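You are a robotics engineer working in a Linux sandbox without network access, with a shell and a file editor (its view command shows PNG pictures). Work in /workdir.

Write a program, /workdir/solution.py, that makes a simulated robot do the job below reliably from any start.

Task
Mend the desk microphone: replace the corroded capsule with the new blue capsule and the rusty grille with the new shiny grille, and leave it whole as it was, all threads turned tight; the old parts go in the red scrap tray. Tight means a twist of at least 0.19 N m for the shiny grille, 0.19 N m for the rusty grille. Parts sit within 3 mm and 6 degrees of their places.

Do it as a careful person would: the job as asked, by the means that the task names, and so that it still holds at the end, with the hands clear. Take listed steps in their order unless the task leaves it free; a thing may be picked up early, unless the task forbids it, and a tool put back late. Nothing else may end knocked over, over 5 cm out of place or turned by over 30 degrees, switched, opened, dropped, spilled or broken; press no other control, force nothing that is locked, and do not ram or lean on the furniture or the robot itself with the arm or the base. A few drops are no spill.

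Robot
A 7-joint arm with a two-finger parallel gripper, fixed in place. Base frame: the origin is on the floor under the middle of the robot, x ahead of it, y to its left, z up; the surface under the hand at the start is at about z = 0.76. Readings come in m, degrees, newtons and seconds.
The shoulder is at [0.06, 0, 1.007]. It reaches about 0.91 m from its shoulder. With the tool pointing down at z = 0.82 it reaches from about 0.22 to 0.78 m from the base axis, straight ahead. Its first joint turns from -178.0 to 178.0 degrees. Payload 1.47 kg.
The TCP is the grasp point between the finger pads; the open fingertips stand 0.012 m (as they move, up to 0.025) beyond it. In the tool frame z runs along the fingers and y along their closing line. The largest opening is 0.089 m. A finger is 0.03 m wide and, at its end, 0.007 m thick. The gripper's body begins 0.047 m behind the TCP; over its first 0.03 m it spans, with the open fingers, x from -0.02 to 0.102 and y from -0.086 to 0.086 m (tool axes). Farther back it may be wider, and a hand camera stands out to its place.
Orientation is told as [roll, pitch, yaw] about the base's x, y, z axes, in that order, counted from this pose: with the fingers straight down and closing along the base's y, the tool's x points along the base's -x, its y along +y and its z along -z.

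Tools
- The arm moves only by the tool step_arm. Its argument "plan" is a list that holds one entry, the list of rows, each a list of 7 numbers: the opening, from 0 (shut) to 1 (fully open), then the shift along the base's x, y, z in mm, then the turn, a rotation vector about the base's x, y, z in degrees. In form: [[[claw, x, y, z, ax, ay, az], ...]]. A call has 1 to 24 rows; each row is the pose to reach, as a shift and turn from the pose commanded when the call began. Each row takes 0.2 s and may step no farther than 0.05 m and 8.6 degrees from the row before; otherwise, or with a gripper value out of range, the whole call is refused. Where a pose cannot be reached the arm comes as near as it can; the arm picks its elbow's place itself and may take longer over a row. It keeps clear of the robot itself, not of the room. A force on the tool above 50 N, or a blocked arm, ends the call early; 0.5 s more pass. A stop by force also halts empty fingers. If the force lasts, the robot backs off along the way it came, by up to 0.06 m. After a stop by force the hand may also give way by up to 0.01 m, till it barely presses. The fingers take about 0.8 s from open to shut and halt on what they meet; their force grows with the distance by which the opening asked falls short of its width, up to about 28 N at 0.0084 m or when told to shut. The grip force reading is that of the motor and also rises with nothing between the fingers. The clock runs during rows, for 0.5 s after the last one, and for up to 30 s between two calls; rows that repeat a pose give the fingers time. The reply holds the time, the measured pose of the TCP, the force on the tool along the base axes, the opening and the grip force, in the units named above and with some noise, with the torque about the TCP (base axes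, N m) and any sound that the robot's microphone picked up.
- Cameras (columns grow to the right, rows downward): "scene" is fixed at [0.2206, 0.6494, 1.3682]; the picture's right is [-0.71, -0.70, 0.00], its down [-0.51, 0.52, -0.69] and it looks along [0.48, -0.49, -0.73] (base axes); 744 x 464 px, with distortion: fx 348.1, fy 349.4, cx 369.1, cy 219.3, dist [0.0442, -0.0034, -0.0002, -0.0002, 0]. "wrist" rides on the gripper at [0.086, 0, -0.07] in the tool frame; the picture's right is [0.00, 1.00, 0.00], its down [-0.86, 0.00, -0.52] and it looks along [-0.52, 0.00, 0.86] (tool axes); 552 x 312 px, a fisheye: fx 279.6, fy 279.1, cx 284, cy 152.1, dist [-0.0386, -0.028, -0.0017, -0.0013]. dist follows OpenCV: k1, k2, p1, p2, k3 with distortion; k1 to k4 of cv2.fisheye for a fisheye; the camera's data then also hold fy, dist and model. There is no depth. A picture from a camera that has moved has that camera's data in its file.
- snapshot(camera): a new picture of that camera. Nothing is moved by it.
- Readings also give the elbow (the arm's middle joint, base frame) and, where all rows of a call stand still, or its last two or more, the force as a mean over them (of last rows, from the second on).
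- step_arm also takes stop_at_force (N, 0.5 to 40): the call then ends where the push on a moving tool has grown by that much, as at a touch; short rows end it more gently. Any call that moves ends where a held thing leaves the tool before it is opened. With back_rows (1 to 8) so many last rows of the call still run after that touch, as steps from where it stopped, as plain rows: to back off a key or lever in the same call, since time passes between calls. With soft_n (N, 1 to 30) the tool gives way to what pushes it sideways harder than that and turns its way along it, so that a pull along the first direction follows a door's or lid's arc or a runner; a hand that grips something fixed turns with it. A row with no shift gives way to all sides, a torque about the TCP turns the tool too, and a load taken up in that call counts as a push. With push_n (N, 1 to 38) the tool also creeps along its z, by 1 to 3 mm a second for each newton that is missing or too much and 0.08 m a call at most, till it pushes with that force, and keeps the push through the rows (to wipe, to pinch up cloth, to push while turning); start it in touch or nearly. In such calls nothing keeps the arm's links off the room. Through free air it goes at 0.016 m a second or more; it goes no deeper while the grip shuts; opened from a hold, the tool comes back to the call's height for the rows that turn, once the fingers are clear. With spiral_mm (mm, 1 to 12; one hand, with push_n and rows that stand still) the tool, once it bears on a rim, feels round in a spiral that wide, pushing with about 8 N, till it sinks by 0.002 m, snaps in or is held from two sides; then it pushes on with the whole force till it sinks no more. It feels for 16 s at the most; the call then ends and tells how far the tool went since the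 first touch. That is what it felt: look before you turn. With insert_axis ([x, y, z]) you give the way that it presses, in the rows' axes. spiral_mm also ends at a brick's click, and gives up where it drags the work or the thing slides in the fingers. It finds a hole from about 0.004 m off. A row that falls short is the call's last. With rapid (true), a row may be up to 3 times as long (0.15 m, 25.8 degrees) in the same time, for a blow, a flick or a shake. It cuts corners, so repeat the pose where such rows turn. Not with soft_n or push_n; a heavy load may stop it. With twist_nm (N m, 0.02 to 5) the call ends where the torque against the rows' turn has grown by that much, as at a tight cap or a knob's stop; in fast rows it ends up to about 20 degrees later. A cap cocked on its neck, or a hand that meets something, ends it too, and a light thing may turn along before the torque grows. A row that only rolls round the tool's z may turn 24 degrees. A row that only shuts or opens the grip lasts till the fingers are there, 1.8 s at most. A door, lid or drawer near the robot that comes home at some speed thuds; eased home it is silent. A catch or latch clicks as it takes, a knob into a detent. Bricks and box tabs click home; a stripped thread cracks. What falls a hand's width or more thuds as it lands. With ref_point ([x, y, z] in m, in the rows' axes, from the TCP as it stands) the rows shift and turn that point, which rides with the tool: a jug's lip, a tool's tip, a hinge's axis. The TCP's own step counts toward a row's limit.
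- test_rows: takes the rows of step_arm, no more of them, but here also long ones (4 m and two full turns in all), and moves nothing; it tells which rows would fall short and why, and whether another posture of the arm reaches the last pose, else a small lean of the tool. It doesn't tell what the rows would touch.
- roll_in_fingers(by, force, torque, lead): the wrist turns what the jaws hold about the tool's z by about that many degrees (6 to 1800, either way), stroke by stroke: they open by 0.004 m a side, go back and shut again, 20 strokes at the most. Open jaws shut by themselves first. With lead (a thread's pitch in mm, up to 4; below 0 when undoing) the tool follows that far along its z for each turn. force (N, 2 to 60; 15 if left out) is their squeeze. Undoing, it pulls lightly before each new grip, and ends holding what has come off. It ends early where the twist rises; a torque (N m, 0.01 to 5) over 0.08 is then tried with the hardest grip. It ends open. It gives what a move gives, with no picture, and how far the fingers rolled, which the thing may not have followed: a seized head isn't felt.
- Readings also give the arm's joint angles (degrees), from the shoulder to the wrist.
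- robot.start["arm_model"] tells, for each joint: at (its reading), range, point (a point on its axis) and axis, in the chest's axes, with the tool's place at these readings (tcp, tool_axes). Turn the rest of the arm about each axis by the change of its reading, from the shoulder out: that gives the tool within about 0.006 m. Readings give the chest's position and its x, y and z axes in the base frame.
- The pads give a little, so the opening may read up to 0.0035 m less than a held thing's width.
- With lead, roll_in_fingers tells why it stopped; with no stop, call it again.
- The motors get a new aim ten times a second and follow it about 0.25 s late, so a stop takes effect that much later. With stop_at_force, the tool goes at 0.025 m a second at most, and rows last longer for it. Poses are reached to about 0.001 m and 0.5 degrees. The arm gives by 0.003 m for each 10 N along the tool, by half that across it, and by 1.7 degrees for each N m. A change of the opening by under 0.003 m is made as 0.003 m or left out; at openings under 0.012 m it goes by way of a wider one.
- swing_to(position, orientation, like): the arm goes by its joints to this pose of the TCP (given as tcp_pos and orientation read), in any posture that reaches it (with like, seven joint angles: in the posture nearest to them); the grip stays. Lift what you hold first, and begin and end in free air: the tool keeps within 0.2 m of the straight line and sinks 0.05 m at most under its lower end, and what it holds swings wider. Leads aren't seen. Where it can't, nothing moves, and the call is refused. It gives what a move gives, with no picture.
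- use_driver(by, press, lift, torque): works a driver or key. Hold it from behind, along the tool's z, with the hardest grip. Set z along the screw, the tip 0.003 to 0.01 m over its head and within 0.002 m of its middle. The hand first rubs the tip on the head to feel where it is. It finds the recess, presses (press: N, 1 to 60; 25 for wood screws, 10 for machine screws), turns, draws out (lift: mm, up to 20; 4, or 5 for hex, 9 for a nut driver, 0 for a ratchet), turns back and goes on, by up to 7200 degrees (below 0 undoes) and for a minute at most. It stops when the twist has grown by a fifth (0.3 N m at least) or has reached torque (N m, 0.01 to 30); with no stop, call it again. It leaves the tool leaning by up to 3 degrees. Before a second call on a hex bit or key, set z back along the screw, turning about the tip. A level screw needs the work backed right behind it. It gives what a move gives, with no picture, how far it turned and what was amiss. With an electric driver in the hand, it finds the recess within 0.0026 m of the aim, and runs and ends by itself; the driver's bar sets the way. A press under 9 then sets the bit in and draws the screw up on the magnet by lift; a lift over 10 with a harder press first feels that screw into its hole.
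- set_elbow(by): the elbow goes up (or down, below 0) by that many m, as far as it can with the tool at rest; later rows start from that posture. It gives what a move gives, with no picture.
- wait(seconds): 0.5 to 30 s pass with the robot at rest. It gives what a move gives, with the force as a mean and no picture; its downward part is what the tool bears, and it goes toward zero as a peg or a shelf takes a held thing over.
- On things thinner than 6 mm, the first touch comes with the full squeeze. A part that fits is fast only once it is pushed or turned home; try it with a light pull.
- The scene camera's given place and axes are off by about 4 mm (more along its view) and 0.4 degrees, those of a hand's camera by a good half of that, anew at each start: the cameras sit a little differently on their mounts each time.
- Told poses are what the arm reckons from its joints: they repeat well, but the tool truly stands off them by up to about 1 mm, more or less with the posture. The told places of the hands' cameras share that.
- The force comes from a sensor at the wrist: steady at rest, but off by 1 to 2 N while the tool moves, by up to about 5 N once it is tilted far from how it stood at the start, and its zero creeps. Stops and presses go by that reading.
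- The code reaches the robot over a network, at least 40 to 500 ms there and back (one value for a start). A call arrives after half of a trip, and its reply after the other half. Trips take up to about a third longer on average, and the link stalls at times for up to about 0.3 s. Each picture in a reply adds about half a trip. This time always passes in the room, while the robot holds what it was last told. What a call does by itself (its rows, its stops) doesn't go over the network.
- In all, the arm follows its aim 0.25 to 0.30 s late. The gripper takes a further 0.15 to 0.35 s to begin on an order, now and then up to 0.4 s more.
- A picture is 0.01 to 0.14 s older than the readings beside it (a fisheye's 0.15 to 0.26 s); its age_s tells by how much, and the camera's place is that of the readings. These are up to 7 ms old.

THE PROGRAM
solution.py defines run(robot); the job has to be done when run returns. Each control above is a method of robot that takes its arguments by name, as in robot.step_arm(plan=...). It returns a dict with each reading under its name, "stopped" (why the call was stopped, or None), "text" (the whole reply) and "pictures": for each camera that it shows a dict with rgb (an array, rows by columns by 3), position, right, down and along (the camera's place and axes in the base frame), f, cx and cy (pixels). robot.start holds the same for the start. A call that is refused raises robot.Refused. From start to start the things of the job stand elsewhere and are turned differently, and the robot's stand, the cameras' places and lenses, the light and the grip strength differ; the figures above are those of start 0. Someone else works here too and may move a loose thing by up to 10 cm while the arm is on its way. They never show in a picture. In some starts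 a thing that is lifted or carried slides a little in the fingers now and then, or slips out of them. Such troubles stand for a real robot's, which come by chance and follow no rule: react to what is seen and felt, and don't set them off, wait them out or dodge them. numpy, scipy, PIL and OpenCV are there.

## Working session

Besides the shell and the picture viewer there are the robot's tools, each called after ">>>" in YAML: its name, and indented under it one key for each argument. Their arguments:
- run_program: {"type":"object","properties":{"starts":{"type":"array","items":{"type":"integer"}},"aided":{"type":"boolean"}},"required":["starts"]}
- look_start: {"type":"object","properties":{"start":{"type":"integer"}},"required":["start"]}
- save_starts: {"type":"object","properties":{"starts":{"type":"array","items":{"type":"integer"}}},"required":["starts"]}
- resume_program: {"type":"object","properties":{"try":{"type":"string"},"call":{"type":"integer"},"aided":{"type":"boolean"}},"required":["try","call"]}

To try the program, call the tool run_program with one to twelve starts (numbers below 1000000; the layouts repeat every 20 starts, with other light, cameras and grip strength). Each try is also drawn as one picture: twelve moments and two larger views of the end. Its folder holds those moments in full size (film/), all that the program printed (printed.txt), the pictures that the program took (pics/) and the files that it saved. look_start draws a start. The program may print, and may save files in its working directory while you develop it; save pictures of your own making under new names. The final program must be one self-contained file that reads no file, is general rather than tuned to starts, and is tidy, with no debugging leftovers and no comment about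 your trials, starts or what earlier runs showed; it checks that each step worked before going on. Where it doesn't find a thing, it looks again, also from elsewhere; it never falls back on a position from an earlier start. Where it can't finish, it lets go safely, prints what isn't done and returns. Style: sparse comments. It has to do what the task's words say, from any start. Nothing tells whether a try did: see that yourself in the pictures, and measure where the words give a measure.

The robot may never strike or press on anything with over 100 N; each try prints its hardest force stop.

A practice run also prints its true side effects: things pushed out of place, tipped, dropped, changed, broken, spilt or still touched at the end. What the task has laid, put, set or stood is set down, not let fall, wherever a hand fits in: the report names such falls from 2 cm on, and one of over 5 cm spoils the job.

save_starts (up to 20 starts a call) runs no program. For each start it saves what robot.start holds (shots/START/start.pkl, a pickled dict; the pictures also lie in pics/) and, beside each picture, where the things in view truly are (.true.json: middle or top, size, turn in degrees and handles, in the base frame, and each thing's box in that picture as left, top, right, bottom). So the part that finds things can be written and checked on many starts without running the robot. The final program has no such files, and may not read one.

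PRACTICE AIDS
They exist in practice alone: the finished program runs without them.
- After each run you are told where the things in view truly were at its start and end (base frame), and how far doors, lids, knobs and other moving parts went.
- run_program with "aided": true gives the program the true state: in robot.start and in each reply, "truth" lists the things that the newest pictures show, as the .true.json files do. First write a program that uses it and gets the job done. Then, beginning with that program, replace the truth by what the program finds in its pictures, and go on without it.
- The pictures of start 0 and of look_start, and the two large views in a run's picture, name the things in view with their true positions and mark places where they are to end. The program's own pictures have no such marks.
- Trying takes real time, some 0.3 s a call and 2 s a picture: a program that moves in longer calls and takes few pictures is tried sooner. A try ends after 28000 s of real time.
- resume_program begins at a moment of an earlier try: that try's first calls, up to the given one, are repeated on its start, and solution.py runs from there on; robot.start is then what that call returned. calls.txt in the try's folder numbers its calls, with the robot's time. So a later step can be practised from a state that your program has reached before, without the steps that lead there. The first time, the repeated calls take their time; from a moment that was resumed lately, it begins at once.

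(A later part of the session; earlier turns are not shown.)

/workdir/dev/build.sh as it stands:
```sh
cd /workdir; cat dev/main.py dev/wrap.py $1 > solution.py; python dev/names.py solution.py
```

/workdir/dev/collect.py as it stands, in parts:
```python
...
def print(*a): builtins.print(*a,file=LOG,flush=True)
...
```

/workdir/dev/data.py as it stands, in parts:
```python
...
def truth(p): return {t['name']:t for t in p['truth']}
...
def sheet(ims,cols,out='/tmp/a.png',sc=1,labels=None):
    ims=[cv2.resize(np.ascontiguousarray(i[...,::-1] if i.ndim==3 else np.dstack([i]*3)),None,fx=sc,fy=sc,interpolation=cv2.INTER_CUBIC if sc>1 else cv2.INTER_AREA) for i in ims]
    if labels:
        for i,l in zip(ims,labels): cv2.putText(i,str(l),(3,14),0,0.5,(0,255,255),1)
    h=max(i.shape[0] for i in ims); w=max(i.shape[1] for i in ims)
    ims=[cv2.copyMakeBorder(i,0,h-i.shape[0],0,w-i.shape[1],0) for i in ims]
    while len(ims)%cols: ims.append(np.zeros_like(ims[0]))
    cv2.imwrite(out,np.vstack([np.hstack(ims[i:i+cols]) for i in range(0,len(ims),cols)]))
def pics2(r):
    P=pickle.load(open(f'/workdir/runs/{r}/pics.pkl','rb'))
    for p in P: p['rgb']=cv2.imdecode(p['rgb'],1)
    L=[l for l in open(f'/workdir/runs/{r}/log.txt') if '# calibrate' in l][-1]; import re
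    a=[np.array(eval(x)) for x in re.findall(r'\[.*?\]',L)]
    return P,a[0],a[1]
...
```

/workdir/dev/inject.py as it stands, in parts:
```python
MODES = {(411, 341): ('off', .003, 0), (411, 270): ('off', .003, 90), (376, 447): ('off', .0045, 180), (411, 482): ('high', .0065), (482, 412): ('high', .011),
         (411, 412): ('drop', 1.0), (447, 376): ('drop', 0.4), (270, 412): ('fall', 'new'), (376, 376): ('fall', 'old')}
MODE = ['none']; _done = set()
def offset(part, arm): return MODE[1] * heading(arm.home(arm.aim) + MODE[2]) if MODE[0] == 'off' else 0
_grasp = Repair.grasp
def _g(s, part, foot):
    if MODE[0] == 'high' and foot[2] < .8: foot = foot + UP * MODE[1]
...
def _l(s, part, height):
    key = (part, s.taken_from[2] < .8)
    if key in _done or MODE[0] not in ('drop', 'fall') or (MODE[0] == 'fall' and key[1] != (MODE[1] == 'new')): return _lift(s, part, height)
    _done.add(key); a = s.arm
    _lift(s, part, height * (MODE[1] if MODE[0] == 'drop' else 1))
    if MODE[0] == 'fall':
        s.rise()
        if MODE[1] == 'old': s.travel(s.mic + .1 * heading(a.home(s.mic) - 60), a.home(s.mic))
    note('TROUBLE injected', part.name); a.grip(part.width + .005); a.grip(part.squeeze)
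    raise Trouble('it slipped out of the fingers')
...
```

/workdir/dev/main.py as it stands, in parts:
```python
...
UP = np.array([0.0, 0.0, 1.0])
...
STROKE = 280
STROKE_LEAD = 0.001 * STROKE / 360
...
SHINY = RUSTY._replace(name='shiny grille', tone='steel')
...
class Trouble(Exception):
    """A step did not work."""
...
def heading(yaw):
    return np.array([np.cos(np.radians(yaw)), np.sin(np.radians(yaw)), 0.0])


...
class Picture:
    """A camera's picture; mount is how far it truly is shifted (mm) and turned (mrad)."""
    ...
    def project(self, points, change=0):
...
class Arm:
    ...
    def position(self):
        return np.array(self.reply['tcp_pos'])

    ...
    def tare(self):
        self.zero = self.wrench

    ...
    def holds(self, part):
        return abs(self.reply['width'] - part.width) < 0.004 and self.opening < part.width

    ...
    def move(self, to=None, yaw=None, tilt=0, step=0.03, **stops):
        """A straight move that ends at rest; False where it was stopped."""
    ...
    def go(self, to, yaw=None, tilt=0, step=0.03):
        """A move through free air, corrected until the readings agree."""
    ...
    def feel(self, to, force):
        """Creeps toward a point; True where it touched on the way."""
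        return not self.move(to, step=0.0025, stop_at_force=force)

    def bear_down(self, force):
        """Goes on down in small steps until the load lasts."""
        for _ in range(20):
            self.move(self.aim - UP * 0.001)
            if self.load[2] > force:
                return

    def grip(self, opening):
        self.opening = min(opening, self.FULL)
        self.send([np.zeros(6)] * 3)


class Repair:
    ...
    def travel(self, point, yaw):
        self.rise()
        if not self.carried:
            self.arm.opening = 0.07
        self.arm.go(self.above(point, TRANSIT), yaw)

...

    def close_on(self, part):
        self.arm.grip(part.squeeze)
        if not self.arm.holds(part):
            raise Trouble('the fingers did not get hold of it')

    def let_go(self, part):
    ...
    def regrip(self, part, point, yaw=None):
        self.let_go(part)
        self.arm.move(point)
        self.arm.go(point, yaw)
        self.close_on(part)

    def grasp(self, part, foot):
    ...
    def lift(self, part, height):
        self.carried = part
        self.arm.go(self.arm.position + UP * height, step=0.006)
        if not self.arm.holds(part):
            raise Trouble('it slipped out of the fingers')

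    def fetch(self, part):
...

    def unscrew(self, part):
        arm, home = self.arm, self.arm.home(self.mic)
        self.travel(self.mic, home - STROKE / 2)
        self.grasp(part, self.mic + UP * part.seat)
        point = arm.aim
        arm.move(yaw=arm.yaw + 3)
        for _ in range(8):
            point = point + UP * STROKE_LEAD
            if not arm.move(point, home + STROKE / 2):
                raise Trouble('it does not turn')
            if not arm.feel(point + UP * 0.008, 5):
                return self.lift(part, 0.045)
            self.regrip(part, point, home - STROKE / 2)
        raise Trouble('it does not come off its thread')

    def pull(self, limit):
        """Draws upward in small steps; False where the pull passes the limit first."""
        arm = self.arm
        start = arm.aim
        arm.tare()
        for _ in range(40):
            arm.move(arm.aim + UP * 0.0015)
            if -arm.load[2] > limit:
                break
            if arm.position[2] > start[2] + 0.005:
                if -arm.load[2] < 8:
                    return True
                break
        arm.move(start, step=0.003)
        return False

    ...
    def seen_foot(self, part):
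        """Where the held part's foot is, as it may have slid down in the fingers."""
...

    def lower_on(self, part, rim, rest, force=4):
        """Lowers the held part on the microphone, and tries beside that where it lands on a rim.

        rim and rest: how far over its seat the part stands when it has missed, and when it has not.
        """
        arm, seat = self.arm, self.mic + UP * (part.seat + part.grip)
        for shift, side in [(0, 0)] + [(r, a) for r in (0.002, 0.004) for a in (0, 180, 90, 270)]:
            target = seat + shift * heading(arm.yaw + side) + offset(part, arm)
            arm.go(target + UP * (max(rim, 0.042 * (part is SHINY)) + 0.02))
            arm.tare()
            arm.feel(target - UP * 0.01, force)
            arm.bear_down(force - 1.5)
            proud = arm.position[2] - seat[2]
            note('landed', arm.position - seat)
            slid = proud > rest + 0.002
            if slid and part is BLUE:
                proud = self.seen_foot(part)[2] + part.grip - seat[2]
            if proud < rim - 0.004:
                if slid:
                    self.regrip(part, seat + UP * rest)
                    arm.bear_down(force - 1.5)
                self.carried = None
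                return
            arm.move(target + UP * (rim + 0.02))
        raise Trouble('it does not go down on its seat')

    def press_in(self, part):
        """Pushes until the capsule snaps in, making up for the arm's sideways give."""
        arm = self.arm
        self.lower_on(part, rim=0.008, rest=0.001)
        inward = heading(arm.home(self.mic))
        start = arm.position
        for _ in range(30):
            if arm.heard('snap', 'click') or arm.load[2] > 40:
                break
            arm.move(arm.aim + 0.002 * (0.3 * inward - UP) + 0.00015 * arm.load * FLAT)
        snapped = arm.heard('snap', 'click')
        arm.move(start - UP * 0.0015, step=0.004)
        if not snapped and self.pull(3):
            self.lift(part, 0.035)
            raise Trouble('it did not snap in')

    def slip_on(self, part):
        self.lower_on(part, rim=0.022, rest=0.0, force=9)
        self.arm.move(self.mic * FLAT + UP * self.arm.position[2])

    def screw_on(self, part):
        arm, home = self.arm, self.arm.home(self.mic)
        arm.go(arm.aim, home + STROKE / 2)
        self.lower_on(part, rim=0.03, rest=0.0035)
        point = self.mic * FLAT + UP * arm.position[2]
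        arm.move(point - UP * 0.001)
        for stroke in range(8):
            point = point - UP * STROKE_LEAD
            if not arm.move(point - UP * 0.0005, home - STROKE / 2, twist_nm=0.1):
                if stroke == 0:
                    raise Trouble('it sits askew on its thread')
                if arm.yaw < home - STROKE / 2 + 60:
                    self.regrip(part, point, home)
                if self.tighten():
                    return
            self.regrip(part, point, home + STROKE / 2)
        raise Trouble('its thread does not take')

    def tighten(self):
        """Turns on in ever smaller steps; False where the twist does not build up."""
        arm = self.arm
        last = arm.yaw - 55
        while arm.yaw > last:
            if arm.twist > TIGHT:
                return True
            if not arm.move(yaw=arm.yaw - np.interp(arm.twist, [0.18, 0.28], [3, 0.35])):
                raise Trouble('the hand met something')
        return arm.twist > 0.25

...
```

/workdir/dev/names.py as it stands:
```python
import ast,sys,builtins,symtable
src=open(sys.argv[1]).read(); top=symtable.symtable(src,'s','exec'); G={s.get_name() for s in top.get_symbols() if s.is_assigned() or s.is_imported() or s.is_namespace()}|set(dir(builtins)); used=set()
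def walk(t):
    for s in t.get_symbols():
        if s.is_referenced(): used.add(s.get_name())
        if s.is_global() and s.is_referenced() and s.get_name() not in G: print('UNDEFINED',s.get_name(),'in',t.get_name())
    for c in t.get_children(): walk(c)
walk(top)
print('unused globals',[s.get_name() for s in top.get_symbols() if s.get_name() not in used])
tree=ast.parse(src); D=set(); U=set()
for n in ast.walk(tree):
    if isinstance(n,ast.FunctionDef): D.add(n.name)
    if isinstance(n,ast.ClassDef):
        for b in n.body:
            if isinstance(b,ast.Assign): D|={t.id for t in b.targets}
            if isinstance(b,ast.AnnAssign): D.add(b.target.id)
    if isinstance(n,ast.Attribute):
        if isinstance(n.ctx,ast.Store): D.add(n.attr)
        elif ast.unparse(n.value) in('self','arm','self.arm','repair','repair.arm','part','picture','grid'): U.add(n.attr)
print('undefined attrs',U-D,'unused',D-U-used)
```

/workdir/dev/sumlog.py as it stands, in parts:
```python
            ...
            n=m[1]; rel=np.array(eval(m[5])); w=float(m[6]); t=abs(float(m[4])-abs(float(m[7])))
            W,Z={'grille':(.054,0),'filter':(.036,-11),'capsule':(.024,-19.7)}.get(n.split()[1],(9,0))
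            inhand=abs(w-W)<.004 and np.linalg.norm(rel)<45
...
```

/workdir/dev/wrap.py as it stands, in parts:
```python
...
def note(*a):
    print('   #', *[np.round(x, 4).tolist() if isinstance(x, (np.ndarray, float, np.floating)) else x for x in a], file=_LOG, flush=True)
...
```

```bash
cd /workdir && sed -i 's/n.split()\[1\]/n.split()[-1]/' dev/sumlog.py && python dev/sumlog.py 014 015 016 017 018 | python -c "
import sys,re
for l in sys.stdin:
    h=re.findall(r'HAND (\w+) \[.*?, .*?, (-?\d+\.\d)',l); L=re.findall(r' L(-?[\d.]+)',l); m=re.findall(r'MOVED (\w+)',l)
    if h or m: print(l.split()[0],h,L,m)
"; grep -l "left the tool" runs/*/log.txt runs/*/printed.txt; grep -h "TRUE" runs/01[4-8]*/log.txt | awk '{print $3,$4}' | sed 's/\[.*//' | sort | uniq -c
```

```text
014_start1 [('pop', '-3.0')] ['0.3', '-0.5', '2.9'] ['insulating', 'insulating', 'insulating', 'block', 'insulating', 'block', 'insulating', 'block', 'insulating', 'block', 'insulating', 'block', 'insulating', 'block', 'insulating', 'block', 'insulating', 'block', 'insulating', 'block', 'insulating', 'block', 'insulating', 'block', 'insulating', 'block', 'block', 'insulating', 'insulating', 'block', 'block', 'insulating', 'insulating', 'block', 'block', 'insulating', 'insulating', 'block', 'insulating', 'block', 'insulating', 'block', 'insulating', 'block', 'insulating', 'block', 'insulating', 'block', 'insulating', 'insulating', 'block', 'insulating', 'insulating', 'insulating', 'insulating', 'insulating', 'insulating', 'insulating', 'insulating', 'insulating', 'insulating', 'insulating', 'block', 'insulating', 'insulating', 'block', 'insulating', 'insulating', 'block', 'insulating', 'insulating', 'insulating', 'block', 'insulating', 'insulating', 'insulating', 'insulating', 'insulating', 'insulating',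 'insulating', 'insulating', 'insulating', 'insulating', 'insulating', 'insulating', 'insulating', 'insulating', 'insulating', 'insulating', 'insulating', 'insulating', 'insulating', 'insulating', 'insulating', 'insulating', 'block', 'insulating', 'insulating', 'block']
014_start12 [('pop', '-3.0')] ['3.5', '0.6', '3.6'] ['insulating', 'insulating', 'insulating', 'block', 'insulating', 'insulating', 'block', 'block', 'insulating', 'insulating', 'block', 'block', 'insulating', 'insulating', 'block', 'block', 'insulating', 'block', 'insulating', 'block', 'insulating', 'block', 'insulating', 'block', 'insulating', 'block', 'block', 'insulating', 'insulating', 'block', 'block', 'block', 'block', 'insulating', 'insulating', 'block', 'insulating', 'block', 'insulating', 'block', 'insulating', 'block', 'insulating', 'block', 'insulating', 'block', 'insulating', 'block', 'insulating', 'insulating', 'insulating', 'insulating', 'insulating', 'insulating', 'insulating', 'insulating', 'insulating', 'insulating', 'block', 'insulating', 'insulating', 'block', 'insulating', 'insulating', 'insulating', 'insulating', 'insulating', 'insulating', 'insulating', 'insulating', 'insulating', 'insulating', 'insulating', 'insulating', 'insulating', 'insulating', 'insulating', 'insulating', 'insulating', 'insulating', 'insulating', 'block', 'insulating', 'block', 'insulating']
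015_start13 [] ['4.7', '-0.3', '3.5'] ['shiny']
014_start15 [('pop', '-3.0'), ('pop', '-3.0')] ['0.5', '0.3', '3.7'] ['insulating', 'insulating', 'insulating', 'block', 'insulating', 'insulating', 'block', 'block', 'insulating', 'insulating', 'block', 'block', 'insulating', 'insulating', 'block', 'block', 'insulating', 'block', 'insulating', 'block', 'insulating', 'block', 'insulating', 'block', 'insulating', 'block', 'block', 'insulating', 'insulating', 'block', 'block', 'block', 'block', 'insulating', 'insulating', 'block', 'insulating', 'block', 'insulating', 'block', 'insulating', 'block', 'insulating', 'block', 'insulating', 'block', 'insulating', 'insulating', 'block', 'insulating', 'insulating', 'insulating', 'insulating', 'insulating', 'insulating', 'insulating', 'insulating', 'insulating', 'insulating', 'insulating', 'block', 'insulating', 'insulating', 'block', 'block', 'block', 'block', 'block', 'insulating', 'insulating', 'insulating', 'insulating', 'insulating', 'insulating', 'insulating', 'insulating', 'insulating', 'insulating', 'block', 'block', 'insulating', 'insulating', 'insulating', 'insulating', 'insulating', 'insulating', 'insulating', 'insulating', 'insulating', 'block', 'insulating', 'insulating', 'block']
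015_start18 [('pop', '-3.0'), ('pop', '-3.0')] ['1.7', '0.1', '4.8'] []
014_start19 [] ['3.7', '-0.3', '3.3'] ['insulating', 'insulating', 'insulating', 'block', 'insulating', 'block', 'insulating', 'block', 'insulating', 'block', 'insulating', 'block', 'insulating', 'block', 'insulating', 'block', 'insulating', 'block', 'insulating', 'block', 'insulating', 'block', 'insulating', 'block', 'insulating', 'block', 'block', 'insulating', 'insulating', 'block', 'block', 'insulating', 'insulating', 'block', 'block', 'insulating', 'insulating', 'block', 'insulating', 'block', 'insulating', 'block', 'insulating', 'block', 'insulating', 'block', 'insulating', 'block', 'insulating', 'block', 'insulating', 'insulating', 'insulating', 'insulating', 'insulating', 'insulating', 'insulating', 'insulating', 'insulating', 'insulating', 'insulating', 'insulating', 'insulating', 'insulating', 'block', 'insulating', 'insulating', 'block', 'block', 'insulating', 'insulating', 'block', 'block', 'insulating', 'insulating', 'block', 'insulating', 'insulating', 'insulating', 'insulating', 'insulating', 'insulating', 'insulating', 'insulating', 'insulating', 'insulating', 'insulating', 'insulating', 'insulating', 'insulating', 'insulating', 'insulating', 'insulating', 'insulating', 'insulating', 'insulating', 'insulating', 'insulating', 'insulating', 'insulating', 'capacitor', 'insulating', 'insulating', 'insulating', 'block', 'insulating', 'block', 'insulating']
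015_start21 [] ['4.2', '-0.2', '4.7'] ['shiny']
015_start22 [('pop', '-5.0'), ('pop', '-5.0'), ('pop', '-5.0'), ('blue', '-3.3')] ['3.2', '-0.1', '3.7'] []
016_start22 [('pop', '11.0'), ('pop', '10.0')] ['0.5', '0.5', '0.1', '0.4', '14.0', '2.1', '3.6'] ['pop']
015_start23 [('blue', '-7.3'), ('blue', '-6.3')] ['7.9', '10.9', '12.8', '8.3', '13.1', '11.7', '14.1', '14.3', '13.3'] []
016_start23 [('blue', '2.6')] ['0.2', '0.4', '3.1', '0.5', '12.1', '7.0', '12.1'] []
015_start24 [] ['0.4', '0.0', '4.8'] ['shiny']
016_start28 [('corroded', '-1.3'), ('corroded', '-1.3')] ['0.3', '0.6', '0.3', '0.5', '11.1', '-2.6', '3.5'] []
016_start32 [('pop', '7.0')] ['0.3', '0.0', '0.3', '0.4', '11.7', '9.9', '3.5'] []
016_start33 [('pop', '5.0'), ('pop', '7.0')] ['0.1', '-0.1', '-0.7', '0.0', '11.4', '7.0', '6.5'] []
016_start34 [('pop', '4.0')] ['0.2', '0.3', '0.1', '-0.4', '11.8', '6.5', '7.3'] ['pop']
018_start47 [('corroded', '-0.3'), ('corroded', '-0.3')] ['0.5', '0.7', '0.5', '0.6', '-0.5', '3.5'] ['pop']
runs/012_start12/log.txt
runs/012_start16/log.txt
    124 block battery
     84 blue capsule
      1 capacitor 
    164 corroded capsule
    260 insulating tape
    314 pop filter
    170 rusty grille
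     68 shiny grille
```

```bash
cd /workdir && grep -n -B7 -m1 "TRUE blue" runs/015_start23/log.txt | sed -E 's/ j7=[-0-9.]+//; s/ M=\[[^]]*\]//' | cut -c1-170;  grep -B1 -A2 "left the tool" runs/012_start12/log.txt runs/012_start16/log.txt | sed -E 's/ j7=[-0-9.]+//; s/ M=\[[^]]*\]//; s/^runs.012_//'| cut -c1-260; grep -c "TRUE blue" runs/018_start*/log.txt | tr '\n' ' '
```

```text
193-   # peek grip
194-147 PIC 31 peek<fetch<install
195-148 [go<lift<fetch<install] t=281.2 p=[0.2412, 0.5594, 0.8401] o=[-0.2, 0.3, -77.0] F=[-0.47, -0.1, -0.7] w=0.0234 g=27.9  
196-149 [go<rise<travel<over_microphone<install] t=283.5 p=[0.2415, 0.5594, 0.9992] o=[-0.2, 0.3, -77.0] F=[-0.38, -0.46, -0.12] w=0.0234 g=28.0  
197-150 [go<rise<travel<over_microphone<install] t=284.8 p=[0.2406, 0.5595, 0.9993] o=[0.2, -0.3, -77.5] F=[-0.48, -0.23, -0.42] w=0.0234 g=27.5  
198-151 [go<travel<over_microphone<install] t=287.2 p=[0.4101, 0.4811, 0.9989] o=[0.2, 0.1, -125.9] F=[0.0, -0.19, -0.45] w=0.0234 g=27.9  
199-152 PIC 32 over_microphone<install
200:   # TRUE blue capsule [0.41, 0.482, 0.972] yaw -92.0 tilt 0 rel [-1.0, -1.0, -27.0] w 0.0234 tooltilt 0.1
start12/log.txt-[None] t=303.5 p=[0.3544, 0.635, 0.8298] o=[-0.1, 0.1, -135.0] F=[0.2, -0.7, 0.4] w=0.0699 g=0.1  stopped in row 2: force
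start12/log.txt:[grip] t=305.5 p=[0.3571, 0.6374, 0.8477] o=[-0.5, 1.4, -134.7] F=[1.2, -1.7, 3.9] w=0.0 g=22.2  stopped in row 1: the held thing left the tool
start12/log.txt-    shiny_grip CHANGED shiny grille [0.355, 0.639, 0.794] yaw -44.0 tilt 1 rel [ -2.   2. -54.]
start12/log.txt:[None] t=307.2 p=[0.352, 0.6438, 0.8509] o=[0.3, 0.4, -135.0] F=[0.3, -0.4, 0.6] w=0.0 g=22.6  stopped in row 3: the held thing left the tool
start12/log.txt-LOST clock: 307.2
start12/log.txt-tcp_pos: [0.352, 0.6438, 0.8509]
--
start12/log.txt-chest axes: [[1.0, 0.0, 0.0], [0.0, 1.0, 0.0], [0.0, 0.0, 1.0]]
start12/log.txt:stopped in row 3: the held thing left the tool; the commanded pose is now the measured one
start12/log.txt-    lost CHANGED shiny grille [0.352, 0.642, 0.797] yaw -45.0 tilt 9 rel [  0.  -2. -54.]
start12/log.txt-    lost_over CHANGED pop filter [0.447, 0.517, 0.922] yaw 27.0 tilt 7 rel [  3.  -2. -35.]
--
start16/log.txt-[None] t=342.3 p=[0.3551, 0.6339, 0.8331] o=[-0.1, 0.2, -135.0] F=[-0.4, 0.7, -0.3] w=0.0704 g=0.2  stopped in row 2: force
start16/log.txt:[grip] t=344.8 p=[0.3584, 0.6345, 0.8483] o=[0.0, 0.4, -135.0] F=[0.0, -0.2, 0.8] w=0.0 g=21.0  stopped in row 1: the held thing left the tool
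start16/log.txt-    shiny_grip CHANGED shiny grille [0.355, 0.639, 0.794] yaw -45.0 tilt 1 rel [ -3.   5. -54.]
start16/log.txt-    shiny_lift CHANGED shiny grille [0.35, 0.647, 0.8] yaw -45.0 tilt 18 rel [  3.  -4. -54.]
--
start16/log.txt-[grip] t=398.0 p=[0.4475, 0.5181, 0.9584] o=[0.1, 0.0, 93.0] F=[0.4, 0.6, 0.2] w=0.0656 g=0.1  
start16/log.txt:[grip] t=406.2 p=[0.448, 0.5186, 0.959] o=[-0.1, 0.0, 13.1] F=[0.2, 0.5, 0.7] w=0.0 g=22.0  stopped in row 1: the held thing left the tool
start16/log.txt-[stroke] t=412.3 p=[0.4482, 0.5183, 0.959] o=[0.0, 0.1, -154.9] F=[-0.4, -0.5, 3.9] w=0.0 g=22.2  
start16/log.txt-[stroke] t=416.7 p=[0.4492, 0.5174, 0.959] o=[-0.2, -0.1, 92.9] F=[1.7, -0.1, 5.6] w=0.0 g=22.0  
--
start16/log.txt-[grip] t=427.0 p=[0.4485, 0.5186, 0.958] o=[-0.1, -0.2, 13.0] F=[0.3, 0.2, 0.8] w=0.0292 g=23.2  
start16/log.txt:[stroke] t=428.7 p=[0.4482, 0.5169, 0.9588] o=[0.0, -0.2, -0.6] F=[0.1, 0.6, 0.4] w=0.0 g=22.8  stopped in row 3: the held thing left the tool
start16/log.txt-    shiny_snug CHANGED pop filter [0.448, 0.519, 0.918] yaw -109.0 tilt 0 rel [ -0.   2. -41.]
start16/log.txt-[tw] t=430.7 p=[0.4485, 0.517, 0.9599] o=[0.1, -0.3, -2.5] F=[0.2, 0.6, -0.5] w=0.0 g=22.7  
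runs/018_start23/log.txt:2 runs/018_start38/log.txt:2 runs/018_start39/log.txt:2 runs/018_start40/log.txt:3 runs/018_start41/log.txt:2 runs/018_start42/log.txt:2 runs/018_start43/log.txt:2 runs/018_start44/log.txt:2 runs/018_start45/log.txt:2 runs/018_start46/log.txt:3 runs/018_start47/log.txt:2 runs/018_start48/log.txt:2 
```

```bash
cd /workdir && cat > /tmp/q.py <<'E'
import sys; sys.path.insert(0,'/workdir/dev')
from data import *; import main as M
ims=[]
for r,n in(('019_start8','blue capsule'),('019_start19','corroded capsule')):
    P,mic,mount=pics2(r); k=0
    for p in P:
        t=truth(p).get(n)
        if t and t['tilt']>80 and k<5:
            k+=1; u,v=M.Picture(p,mount).project(np.array([t['centre']]))[0].astype(int)
            im=cv2.copyMakeBorder(p['rgb'],40,40,40,40,0); ims.append(im[v:v+80,u:u+80])
P,_,_=pics2('019_start3')
for p in P:
    if 'seen_foot' in p['name']: ims.append(cv2.resize(p['rgb'][130:290,204:364],(80,80),interpolation=cv2.INTER_AREA))
for p in P:
    if 'fetch' in p['name'].split()[1][:6]: ims.append(cv2.resize(p['rgb'][80:240,204:364],(80,80),interpolation=cv2.INTER_AREA)); break
sheet(ims,5,sc=3.5)
E
python /tmp/q.py
```

```text
(no output)
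```

View /tmp/a.png

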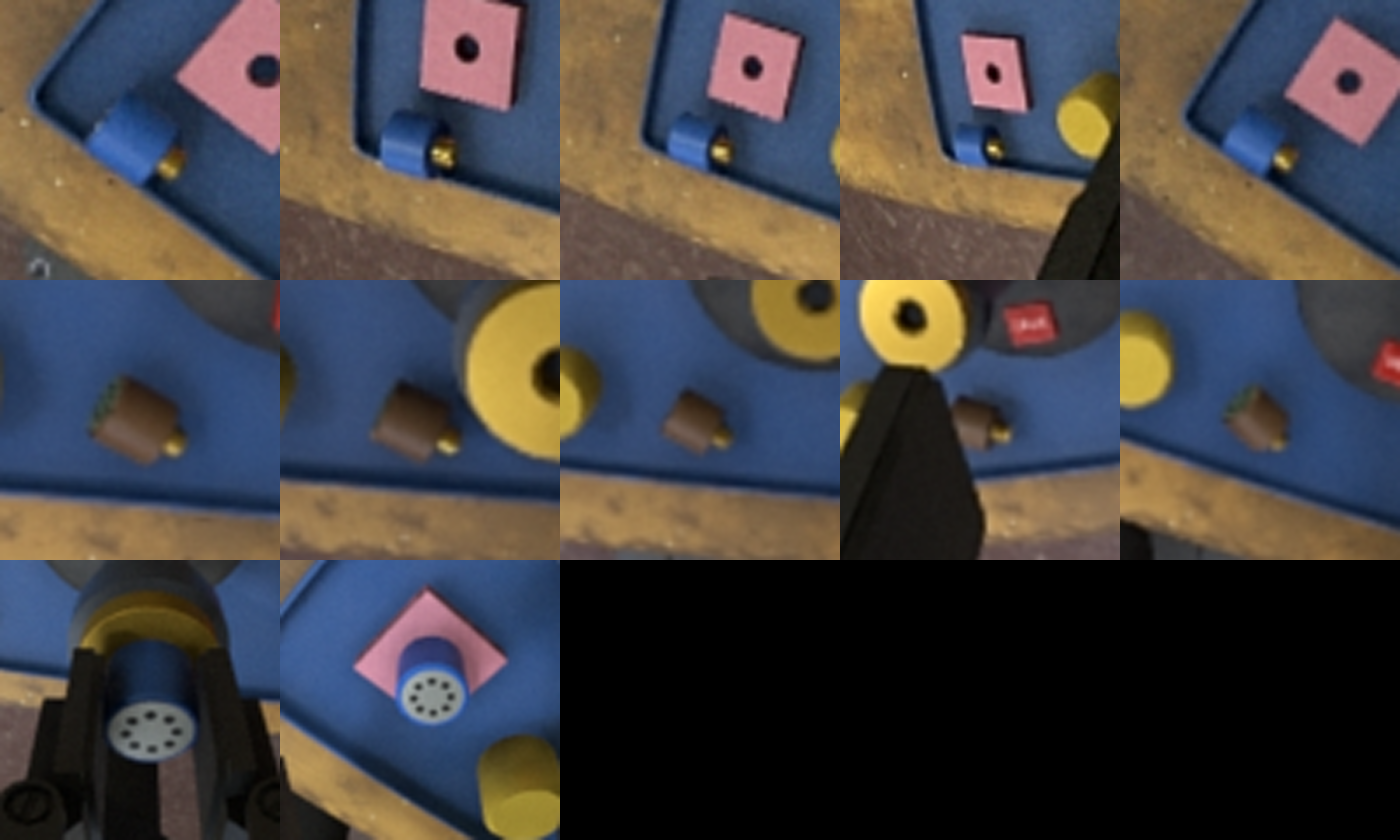

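```bash
cd /workdir && for r in 019_start4 019_start1 018_start39; do grep -A1 "<tighten" runs/$r/log.txt | tail -5 | sed -E 's/ j7=[-0-9.]+//; s/\[send<(.......).*\] t=/\1 t=/' | cut -c1-170; echo; done; for r in 018_start39 018_start40 018_start41 018_start43; do grep -m3 "send<unscrew" runs/$r/log.txt | sed -E 's/.* o=\[[^,]*, [^,]*, ([^]]*)\].* M=\[[^,]*, [^,]*, ([^]]*)\].*/\1:\2/' | tr '\n' ' '; echo; done; for r in runs/018_*; do grep -c "feel<unscrew" $r/log.txt; done | tr '\n' ' '
```

```text
289 tighten t=555.5 p=[0.4839, 0.4121, 0.9227] o=[0.1, 0.0, -154.6] F=[-0.23, -0.57, 0.16] M=[0.05, -0.08, 0.32] w=0.054 g=27.8  
290 tighten t=556.9 p=[0.4839, 0.4121, 0.9227] o=[0.1, 0.0, -155.1] F=[-0.32, -0.54, 0.1] M=[0.06, -0.07, 0.33] w=0.054 g=28.0  
291 tighten t=558.2 p=[0.4839, 0.4121, 0.9227] o=[0.1, 0.0, -155.1] F=[-0.33, -0.5, 0.09] M=[0.05, -0.07, 0.27] w=0.054 g=28.0  
292 tighten t=559.5 p=[0.4839, 0.4121, 0.9227] o=[0.2, 0.0, -155.2] F=[0.08, -0.87, 0.06] M=[0.05, -0.09, 0.8] w=0.054 g=28.3  
293 grip<le t=561.4 p=[0.4839, 0.4121, 0.9227] o=[0.2, 0.0, -156.8] F=[-0.38, -0.42, 0.11] M=[0.04, -0.09, 0.01] w=0.0655 g=0.1  

301 tighten t=591.5 p=[0.4121, 0.2704, 0.9223] o=[0.2, -0.2, 116.5] F=[1.31, -0.51, -0.2] M=[0.05, 0.39, 0.31] w=0.0528 g=27.7  
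302 tighten t=592.8 p=[0.4121, 0.2704, 0.9223] o=[0.2, -0.2, 116.0] F=[1.05, -0.66, -0.32] M=[0.05, 0.14, 0.31] w=0.0528 g=27.4  
303 tighten t=594.2 p=[0.4121, 0.2704, 0.9223] o=[0.2, -0.2, 115.9] F=[0.98, -0.59, -0.38] M=[0.05, 0.14, 0.23] w=0.0528 g=27.0  
304 tighten t=595.5 p=[0.412, 0.2704, 0.9223] o=[0.2, -0.2, 115.6] F=[1.49, -0.92, -0.11] M=[0.01, 0.36, 0.71] w=0.0528 g=28.2  
305 grip<le t=597.3 p=[0.412, 0.2704, 0.9224] o=[0.2, -0.2, 114.6] F=[0.58, -0.58, -0.26] M=[0.08, 0.07, -0.03] w=0.0656 g=0.1  

253 tighten t=588.6 p=[0.3766, 0.3766, 0.9232] o=[0.0, 0.1, -149.5] F=[0.61, -0.18, 0.02] M=[-0.01, 0.04, 0.32] w=0.0536 g=27.1  
254 tighten t=590.1 p=[0.3766, 0.3766, 0.9232] o=[0.0, 0.1, -150.1] F=[0.78, -0.32, 0.0] M=[0.01, 0.06, 0.35] w=0.0536 g=28.2  
255 tighten t=591.8 p=[0.3766, 0.3766, 0.9232] o=[0.0, 0.1, -150.4] F=[0.85, -0.36, -0.07] M=[0.01, 0.07, 0.4] w=0.0536 g=28.2  
256 tighten t=593.5 p=[0.3766, 0.3766, 0.9232] o=[0.0, 0.1, -150.5] F=[1.16, -0.7, -0.03] M=[0.01, 0.06, 0.85] w=0.0536 g=27.8  
257 grip<le t=595.5 p=[0.3767, 0.3766, 0.9232] o=[0.0, 0.1, -151.8] F=[0.35, -0.03, -0.08] M=[-0.02, -0.01, 0.0] w=0.0664 g=0.1  

92.3:-0.33 -77.0:-0.03 9.8:0.02 
86.5:-0.34 -82.9:-0.01 4.4:-0.03 
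80.0:-0.35 -89.6:-0.05 -2.5:-0.04 
96.4:-0.34 -73.3:-0.04 13.9:-0.03 
4 4 4 4 4 4 4 4 4 4 4 4 
```

```bash
cd /workdir/dev && python - <<'E'
s=open('main.py').read()
def rep(a,b):
    global s
    assert s.count(a)==1,(s.count(a),a)
    s=s.replace(a,b)
rep("[3, 0.35]","[3, 0.5]")
a=s.index("    def unscrew(self, part):"); b=s.index("    def pull(self, limit):")
s=s[:a]+'''    def unscrew(self, part):
        """Turns stroke by stroke until a light pull brings the part off."""
        arm, home = self.arm, self.arm.home(self.mic)
        self.travel(self.mic, home - STROKE / 2)
        self.grasp(part, self.mic + UP * part.seat)
        point = arm.aim
        for _ in range(9):
            if not arm.feel(point + UP * 0.008, 5):
                return self.lift(part, 0.045)
            self.regrip(part, point, home - STROKE / 2)
            arm.move(yaw=arm.yaw + 3)
            if arm.move(point + UP * STROKE_LEAD, home + STROKE / 2, twist_nm=0.3):
                point = arm.aim
        raise Trouble('it does not come off its thread')

'''+s[b:]
a=s.index("    def lower_on(self"); b=s.index("    def press_in(self")
s=s[:a]+'''    def lower_on(self, part, force, rest, leeway):
        """Lowers the held part on the microphone, and tries beside that where it lands on a rim.

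        It should come to stand rest over its seat, and has missed if it is over leeway.
        """
        arm, seat = self.arm, self.mic + UP * (part.seat + part.grip)
        for shift, side in [(0, 0)] + [(r, a) for r in (0.0015, 0.003) for a in (0, 180, 90, 270)]:
            target = seat + shift * heading(arm.home(seat) + side) + offset(part, arm)
            over = target + UP * (part.top + 0.005)
            arm.go(over)
            arm.tare()
            arm.feel(target - UP * 0.01, force)
            arm.bear_down(force - 1.5)
            proud = arm.position[2] - seat[2]
            note('landed', arm.position - seat)
            slid = proud > rest + 0.002
            if slid and part is not SHINY:
                proud = self.seen_foot(part)[2] + part.grip - seat[2]
            if proud < leeway:
                if slid:
                    self.regrip(part, seat + UP * rest)
                    arm.bear_down(force - 1.5)
                self.carried = None
                return
            arm.move(over, step=0.006)
            self.check_hold(part)
        raise Trouble('it does not go down on its seat')

'''+s[b:]
rep("self.lower_on(part, rim=0.008, rest=0.001)","self.lower_on(part, force=4, rest=0.001, leeway=0.004)")
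rep("self.lower_on(part, rim=0.022, rest=0.0, force=9)","self.lower_on(part, force=9, rest=0.0, leeway=0.004)")
rep("self.lower_on(part, rim=0.03, rest=0.0035)","self.lower_on(part, force=4, rest=0.0035, leeway=0.026)")
rep("""    def close_on(self, part):
""","""    def check_hold(self, part):
        if not self.arm.holds(part):
            raise Trouble('it is not in the fingers')

    def close_on(self, part):
""")
rep("""        if not self.arm.holds(part):
            raise Trouble('the fingers did not get hold of it')
""","""        self.check_hold(part)
""")
rep("""step=0.006)
        if not self.arm.holds(part):
            raise Trouble('it slipped out of the fingers')
""","""step=0.006)
        self.check_hold(part)
""")
open('main.py','w').write(s)
E
cd /workdir; for r in 018_start40 018_start46 018_start45; do awk '/STEP press/{c++} c==1' runs/$r/log.txt | grep -E "lower_on" | head -9 | sed -E 's/ j7=[-0-9.]+//; s/ t=[0-9.]+//; s/\[send<(.......).*\] p=/\1 p=/' | cut -c1-150; grep "# mic" runs/$r/log.txt | sed -n 5p; done
```

```text
132 go<lowe p=[0.4123, 0.3403, 0.9578] o=[-0.1, -0.1, -135.6] F=[-0.07, 0.53, -0.52] M=[-0.06, -0.02, 0.0] w=0.0236 g=27.9  
133 feel<lo p=[0.4122, 0.341, 0.9347] o=[-0.1, -0.1, -135.6] F=[-0.3, 0.3, -0.3] M=[-0.06, 0.01, -0.01] w=0.0236 g=27.9  stopped in row 12: force
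134 bear_do p=[0.4121, 0.3409, 0.9345] o=[-0.1, -0.1, -135.6] F=[-0.81, -0.18, 1.77] M=[-0.1, 0.03, -0.01] w=0.0236 g=27.6  
135 bear_do p=[0.4119, 0.3408, 0.9342] o=[-0.1, -0.1, -135.6] F=[-1.49, -0.82, 3.82] M=[-0.11, 0.03, 0.0] w=0.0236 g=28.1  
136 PIC 26 seen_foot<lower_on<press_in<install
137 lower_o p=[0.412, 0.3407, 0.9575] o=[-0.1, -0.1, -135.6] F=[-0.18, 0.43, -0.02] M=[-0.13, 0.0, 0.0] w=0.0236 g=27.7  
138 go<lowe p=[0.4105, 0.3392, 0.9573] o=[-0.1, -0.1, -135.6] F=[-0.11, 0.36, -0.59] M=[-0.05, -0.01, -0.01] w=0.0236 g=27.6  
139 feel<lo p=[0.4112, 0.3398, 0.9298] o=[-0.1, -0.1, -135.6] F=[0.4, 0.8, 0.5] M=[0.0, -0.01, 0.01] w=0.0236 g=27.9  stopped in row 14: force
140 bear_do p=[0.411, 0.3397, 0.9297] o=[-0.1, 0.1, -135.6] F=[1.61, 1.92, 1.5] M=[0.01, -0.03, 0.0] w=0.0236 g=27.7  
   # mic [0.412, 0.3405, 0.7654] 0.8152
131 go<lowe p=[0.4114, 0.4122, 0.9569] o=[0.3, 0.0, -130.3] F=[0.25, 0.36, -0.22] M=[-0.03, 0.02, 0.0] w=0.0236 g=28.2  
132 feel<lo p=[0.4116, 0.4124, 0.9337] o=[0.3, -0.1, -130.3] F=[-0.1, -0.2, 0.3] M=[-0.04, 0.05, 0.01] w=0.0236 g=28.4  stopped in row 12: force
133 bear_do p=[0.4116, 0.4123, 0.9337] o=[0.3, 0.0, -130.3] F=[-0.46, -0.38, 1.66] M=[-0.09, 0.05, 0.0] w=0.0236 g=28.1  
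134 bear_do p=[0.4113, 0.412, 0.9332] o=[0.3, -0.1, -130.3] F=[-0.67, -0.65, 2.41] M=[-0.04, 0.05, 0.0] w=0.0236 g=28.0  
135 PIC 26 seen_foot<lower_on<press_in<install
136 lower_o p=[0.4112, 0.4122, 0.9574] o=[0.3, 0.0, -130.3] F=[-0.07, -0.27, 0.27] M=[0.04, 0.02, 0.0] w=0.0236 g=27.3  
137 go<lowe p=[0.4107, 0.4109, 0.9574] o=[0.3, 0.0, -130.3] F=[-0.02, -0.16, -0.08] M=[0.03, -0.01, -0.01] w=0.0236 g=28.1  
138 go<lowe p=[0.4095, 0.4103, 0.9573] o=[-0.1, -0.2, -130.3] F=[0.45, -0.22, 0.09] M=[0.03, 0.06, 0.0] w=0.0236 g=27.8  
139 go<lowe p=[0.4104, 0.4104, 0.9568] o=[-0.3, 0.3, -130.8] F=[0.22, -0.08, -0.13] M=[0.0, 0.05, 0.0] w=0.0236 g=27.9  
   # mic [0.4115, 0.412, 0.7649] 0.8152
136 go<lowe p=[0.4827, 0.4111, 0.9562] o=[0.0, 0.0, -136.0] F=[0.15, 0.13, -0.22] M=[0.0, 0.03, 0.01] w=0.0236 g=28.4  
137 go<lowe p=[0.4828, 0.411, 0.9574] o=[0.0, 0.1, -136.0] F=[0.02, -0.14, -0.04] M=[0.04, 0.02, 0.0] w=0.0236 g=28.0  
138 feel<lo p=[0.4825, 0.4111, 0.9325] o=[0.0, 0.0, -136.0] F=[0.0, -0.3, 0.0] M=[0.04, 0.0, 0.01] w=0.0236 g=28.5  stopped in row 13: force
139 bear_do p=[0.4826, 0.4115, 0.9316] o=[0.0, 0.0, -136.0] F=[-0.35, -0.68, -0.02] M=[0.08, -0.05, 0.01] w=0.0236 g=28.1  
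140 bear_do p=[0.4826, 0.4112, 0.9306] o=[0.0, 0.0, -136.0] F=[-0.61, -0.67, -0.14] M=[0.04, -0.04, 0.01] w=0.0236 g=27.8  
141 bear_do p=[0.4828, 0.411, 0.9305] o=[0.0, 0.0, -136.0] F=[-1.89, -0.62, -0.17] M=[0.03, 0.02, 0.01] w=0.0236 g=28.0  
142 bear_do p=[0.4824, 0.4111, 0.9292] o=[0.0, 0.0, -136.0] F=[-0.58, -0.18, -0.1] M=[0.0, 0.0, 0.01] w=0.0236 g=27.5  
143 bear_do p=[0.4824, 0.4112, 0.9291] o=[0.0, 0.1, -136.0] F=[-0.56, -0.25, 1.82] M=[0.01, -0.01, 0.02] w=0.0236 g=28.2  
144 bear_do p=[0.4824, 0.4112, 0.9291] o=[0.0, 0.1, -136.0] F=[-0.92, -0.7, 3.93] M=[0.0, 0.01, 0.01] w=0.0236 g=27.8  
   # mic [0.4829, 0.4109, 0.765] 0.7935
```

```bash
cd /workdir/dev && python - <<'E'
s=open('main.py').read()
def rep(a,b):
    global s
    assert s.count(a)==1,(s.count(a),a)
    s=s.replace(a,b)
rep("""            slid = proud > rest + 0.002
""","""            if proud < -0.005:
                raise Trouble('nothing was felt under it')
            slid = proud > rest + 0.002
""")
open('main.py','w').write(s)
s=open('inject.py').read()
rep("(270, 412): ('fall', 'new'), (376, 376): ('fall', 'old')","(270, 412): ('fall', 'new'), (376, 376): ('miss',)")
rep("def offset(part, arm): return","""def offset(part, arm):
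    if MODE[0] == 'miss' and part not in _done: _done.add(part); return .07 * heading(arm.home(arm.aim))
    return""")
rep("    if key in _done or","    if part.width < .03 or key in _done or")
rep("a.grip(part.width + .005); a.grip(part.squeeze)","a.grip(part.width + .008); a.go(a.aim + UP * .04 * (a.aim[2] < .9)); a.grip(part.squeeze)")
open('inject.py','w').write(s)
E
cd /workdir; sh dev/build.sh dev/inject.py
```

```text
unused globals []
undefined attrs set() unused {'__getattr__', '__init__', 'Refused'}
```

>>> run_program:
  starts: [1,2,4,6,8,19]
  aided: true

```text
start 1: the program ran to its end; ended at 623 s after 315 calls; force stops 0; side effects: none; picture: runs/020_start1/film.png
truly, at the start (base frame, m): blue capsule middle [0.243, 0.349, 0.781], turned -45.0 degrees; shiny grille middle [0.309, 0.401, 0.794], turned -45.0 degrees; rusty grille middle [0.412, 0.27, 0.922], turned -45.0 degrees; mic scrap top [0.523, 0.153, 0.769], turned -45.0 degrees
truly, at the end (base frame, m): shiny grille middle [0.412, 0.271, 0.922], turned 73.0 degrees; corroded capsule middle [0.497, 0.135, 0.784], turned -37.0 degrees; rusty grille middle [0.536, 0.176, 0.798], turned -141.0 degrees; mic scrap top [0.523, 0.153, 0.769], turned -45.0 degrees; desk microphone middle [0.412, 0.271, 0.833], turned -46.0 degrees; microphone job tray middle [0.396, 0.255, 0.767], turned -45.0 degrees; red scrap tray middle [0.523, 0.153, 0.777], turned -45.0 degrees
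['off', 0.003, 90]
The microphone is mended.

start 2: the program ran to its end; ended at 483 s after 281 calls; force stops 0; side effects: none; picture: runs/020_start2/film.png
truly, at the start (base frame, m): blue capsule middle [0.207, 0.525, 0.781], turned -45.0 degrees; shiny grille middle [0.273, 0.578, 0.794], turned -45.0 degrees; rusty grille middle [0.376, 0.447, 0.922], turned -45.0 degrees; mic scrap top [0.488, 0.33, 0.769], turned -45.0 degrees; red scrap tray middle [0.488, 0.33, 0.777], turned -45.0 degrees; microphone leaflet middle [0.697, 0.122, 0.893], turned -45.0 degrees; desk microphone middle [0.376, 0.447, 0.833], turned -45.0 degrees; block battery middle [0.652, 0.367, 0.768], turned -35.0 degrees; microphone job tray middle [0.36, 0.431, 0.767], turned -45.0 degrees; insulating tape middle [0.594, 0.453, 0.769], turned -45.0 degrees
truly, at the end (base frame, m): pop filter middle [0.246, 0.465, 0.781], turned -32.0 degrees; blue capsule middle [0.321, 0.548, 0.78], turned 4.0 degrees; shiny grille middle [0.273, 0.578, 0.794], turned -45.0 degrees; corroded capsule middle [0.461, 0.311, 0.784], turned -54.0 degrees; rusty grille middle [0.5, 0.351, 0.798], turned -154.0 degrees; mic scrap top [0.488, 0.33, 0.769], turned -45.0 degrees; desk microphone middle [0.376, 0.447, 0.833], turned -45.0 degrees; microphone job tray middle [0.36, 0.431, 0.767], turned -45.0 degrees; red scrap tray middle [0.488, 0.33, 0.777], turned -45.0 degrees
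['off', 0.0045, 180]
Trying to press the blue capsule in: it does not go down on its seat.
Trying to press the blue capsule in: it is not seen clearly.
Trying to press the blue capsule in: it is not seen clearly.
Not done: press the blue capsule in; put the pop filter back; screw the shiny grille tight; leave no old part outside the scrap tray

start 4: the program ran to its end; ended at 579 s after 303 calls; force stops 0; side effects: none; picture: runs/020_start4/film.png
truly, at the start (base frame, m): blue capsule middle [0.313, 0.49, 0.781], turned -45.0 degrees; shiny grille middle [0.38, 0.543, 0.794], turned -45.0 degrees; rusty grille middle [0.482, 0.412, 0.922], turned -45.0 degrees; mic scrap top [0.594, 0.294, 0.769], turned -45.0 degrees
truly, at the end (base frame, m): shiny grille middle [0.483, 0.412, 0.922], turned 78.0 degrees; corroded capsule middle [0.568, 0.276, 0.784], turned -44.0 degrees; rusty grille middle [0.609, 0.316, 0.798], turned -145.0 degrees; mic scrap top [0.594, 0.295, 0.769], turned -45.0 degrees; desk microphone middle [0.483, 0.412, 0.833], turned -46.0 degrees; microphone job tray middle [0.467, 0.396, 0.767], turned -45.0 degrees
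['high', 0.011]
The microphone is mended.

start 6: the program ran to its end; ended at 865 s after 411 calls; force stops 0; side effects: none; picture: runs/020_start6/film.png
truly, at the start (base frame, m): blue capsule middle [0.242, 0.49, 0.781], turned -45.0 degrees; shiny grille middle [0.309, 0.542, 0.794], turned -45.0 degrees; rusty grille middle [0.411, 0.412, 0.922], turned -45.0 degrees; mic scrap top [0.523, 0.294, 0.769], turned -45.0 degrees; desk microphone middle [0.411, 0.412, 0.833], turned -45.0 degrees; microphone job tray middle [0.396, 0.396, 0.767], turned -45.0 degrees; red scrap tray middle [0.523, 0.294, 0.777], turned -45.0 degrees
truly, at the end (base frame, m): shiny grille middle [0.412, 0.413, 0.922], turned 81.0 degrees; corroded capsule middle [0.496, 0.276, 0.784], turned -50.0 degrees; rusty grille middle [0.537, 0.318, 0.798], turned 129.0 degrees; mic scrap top [0.523, 0.295, 0.769], turned -45.0 degrees; desk microphone middle [0.412, 0.413, 0.833], turned -46.0 degrees; microphone job tray middle [0.396, 0.396, 0.767], turned -45.0 degrees; red scrap tray middle [0.523, 0.295, 0.777], turned -45.0 degrees
['drop', 1.0]
Trying to scrap the rusty grille: it slipped out of the fingers.
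Trying to lift the pop filter off: it slipped out of the fingers.
Trying to lift the pop filter off: it slipped out of the fingers.
Trying to screw the shiny grille tight: it slipped out of the fingers.
The microphone is mended.

start 8: the program ran to its end; ended at 414 s after 210 calls; force stops 0; side effects: none; picture: runs/020_start8/film.png
truly, at the start (base frame, m): blue capsule middle [0.101, 0.49, 0.781], turned -45.0 degrees; shiny grille middle [0.167, 0.542, 0.794], turned -45.0 degrees; rusty grille middle [0.27, 0.412, 0.922], turned -45.0 degrees; mic scrap top [0.382, 0.294, 0.769], turned -45.0 degrees
truly, at the end (base frame, m): pop filter middle [0.192, 0.424, 0.781], turned -167.0 degrees; blue capsule middle [0.27, 0.412, 0.909], turned -67.0 degrees; shiny grille middle [0.167, 0.542, 0.794], turned -45.0 degrees; corroded capsule middle [0.355, 0.277, 0.784], turned -63.0 degrees; rusty grille middle [0.396, 0.317, 0.798], turned -164.0 degrees; mic scrap top [0.382, 0.294, 0.769], turned -45.0 degrees; desk microphone middle [0.27, 0.412, 0.833], turned -45.0 degrees; microphone job tray middle [0.254, 0.396, 0.767], turned -45.0 degrees; red scrap tray middle [0.382, 0.294, 0.777], turned -45.0 degrees
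['fall', 'new']
Trying to put the pop filter back: it slipped out of the fingers.
Trying to put the pop filter back: the fingers met something on the way down.
Trying to put the pop filter back: the fingers met something on the way down.
Not done: put the pop filter back; screw the shiny grille tight; leave no old part outside the scrap tray

start 19: the program ran to its end; ended at 769 s after 449 calls; force stops 0; side effects: none; picture: runs/020_start19/film.png
truly, at the start (base frame, m): blue capsule middle [0.207, 0.455, 0.781], turned -45.0 degrees; shiny grille middle [0.274, 0.507, 0.794], turned -45.0 degrees; rusty grille middle [0.376, 0.376, 0.922], turned -45.0 degrees; mic scrap top [0.488, 0.259, 0.769], turned -45.0 degrees; desk microphone middle [0.376, 0.376, 0.833], turned -45.0 degrees; microphone job tray middle [0.361, 0.361, 0.767], turned -45.0 degrees; steel cup middle [0.198, 0.778, 0.785], turned -45.0 degrees; steel parts dish middle [0.318, 0.7, 0.781], turned -45.0 degrees
truly, at the end (base frame, m): shiny grille middle [0.376, 0.376, 0.922], turned 76.0 degrees; corroded capsule middle [0.462, 0.241, 0.784], turned -51.0 degrees; rusty grille middle [0.5, 0.28, 0.798], turned -150.0 degrees; mic scrap top [0.488, 0.259, 0.769], turned -45.0 degrees; desk microphone middle [0.376, 0.376, 0.833], turned -46.0 degrees; microphone job tray middle [0.36, 0.36, 0.767], turned -45.0 degrees; red scrap tray middle [0.488, 0.259, 0.777], turned -45.0 degrees
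['miss']
Trying to press the blue capsule in: nothing was felt under it.
Trying to put the pop filter back: nothing was felt under it.
Trying to screw the shiny grille tight: nothing was felt under it.
The microphone is mended.
```

```bash
cd /workdir && grep -E "# (fetch|TRUE blue|TROUBLE|park|loose blue)" runs/020_start2/log.txt | tail -14 | cut -c1-140; echo; awk '/TROUBLE injected/{c++} c>=1' runs/020_start8/log.txt | grep -E "# (fetch|TRUE pop|TROUBLE|loose pop)|send<grasp" | head -6 | cut -c1-170; cat > /tmp/q.py <<'E'
import sys; sys.path.insert(0,'/workdir/dev')
from data import *; import main as M
ims=[]
for r in('020_start2','020_start8'):
    P,mic,mount=pics2(r)
    ims.append([p for p in P if p['name'].split()[1].startswith('fetch')][-1]['rgb'])
sheet(ims,2,sc=1.4)
E
python /tmp/q.py
```

```text
   # park [0.3217, 0.546, 0.7648]
   # TRUE blue capsule [0.321, 0.547, 0.981] yaw 4.0 tilt 0 rel [-1.0, 0.0, -19.0] w 0.0236 tooltilt 0.0
   # TRUE blue capsule [0.32, 0.547, 0.826] yaw 4.0 tilt 0 rel [-1.0, -0.0, -19.0] w 0.0236 tooltilt 0.0
   # TRUE blue capsule [0.321, 0.548, 0.78] yaw 4.0 tilt 0 rel [-2.0, 1.0, -100.0] w 0.0356 tooltilt 0.0
   # loose blue capsule [0.3218, 0.5482, 0.7648] 0.8472999930381775
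   # loose blue capsule [0.3198, 0.5482, 0.7648] 0.8726999759674072
   # loose blue capsule [0.3198, 0.5482, 0.7648] 0.8440999984741211
   # loose blue capsule [0.3198, 0.5482, 0.7648] 0.8658000230789185
   # TROUBLE press the blue capsule in it is not seen clearly
   # loose blue capsule [0.3199, 0.548, 0.7648] 0.8679999709129333
   # loose blue capsule [0.3199, 0.548, 0.7648] 0.8575999736785889
   # loose blue capsule [0.3199, 0.548, 0.7648] 0.843999981880188
   # loose blue capsule [0.3199, 0.548, 0.7648] 0.8611000180244446
   # TROUBLE press the blue capsule in it is not seen clearly

   # TROUBLE injected pop filter
   # TROUBLE put the pop filter back it slipped out of the fingers
   # TRUE pop filter [0.192, 0.424, 0.781] yaw -167.0 tilt 180 rel [-3.0, 52.0, -219.0] w 0.0295 tooltilt 0.1
   # loose pop filter [0.1914, 0.4241, 0.7649] 0.817300021648407
   # fetch pop filter [0.1949, 0.4241, 0.7649] 0.5455
186 [send<grasp<_g<fetch<take<install] t=372.9 p=[0.1956, 0.4242, 0.8197] o=[0.0, 0.0, -17.4] F=[-1.2, 0.3, -0.4] M=[-0.05, -0.11, -0.04] w=0.0508 g=0.1 j7=-84.7  stopped
```

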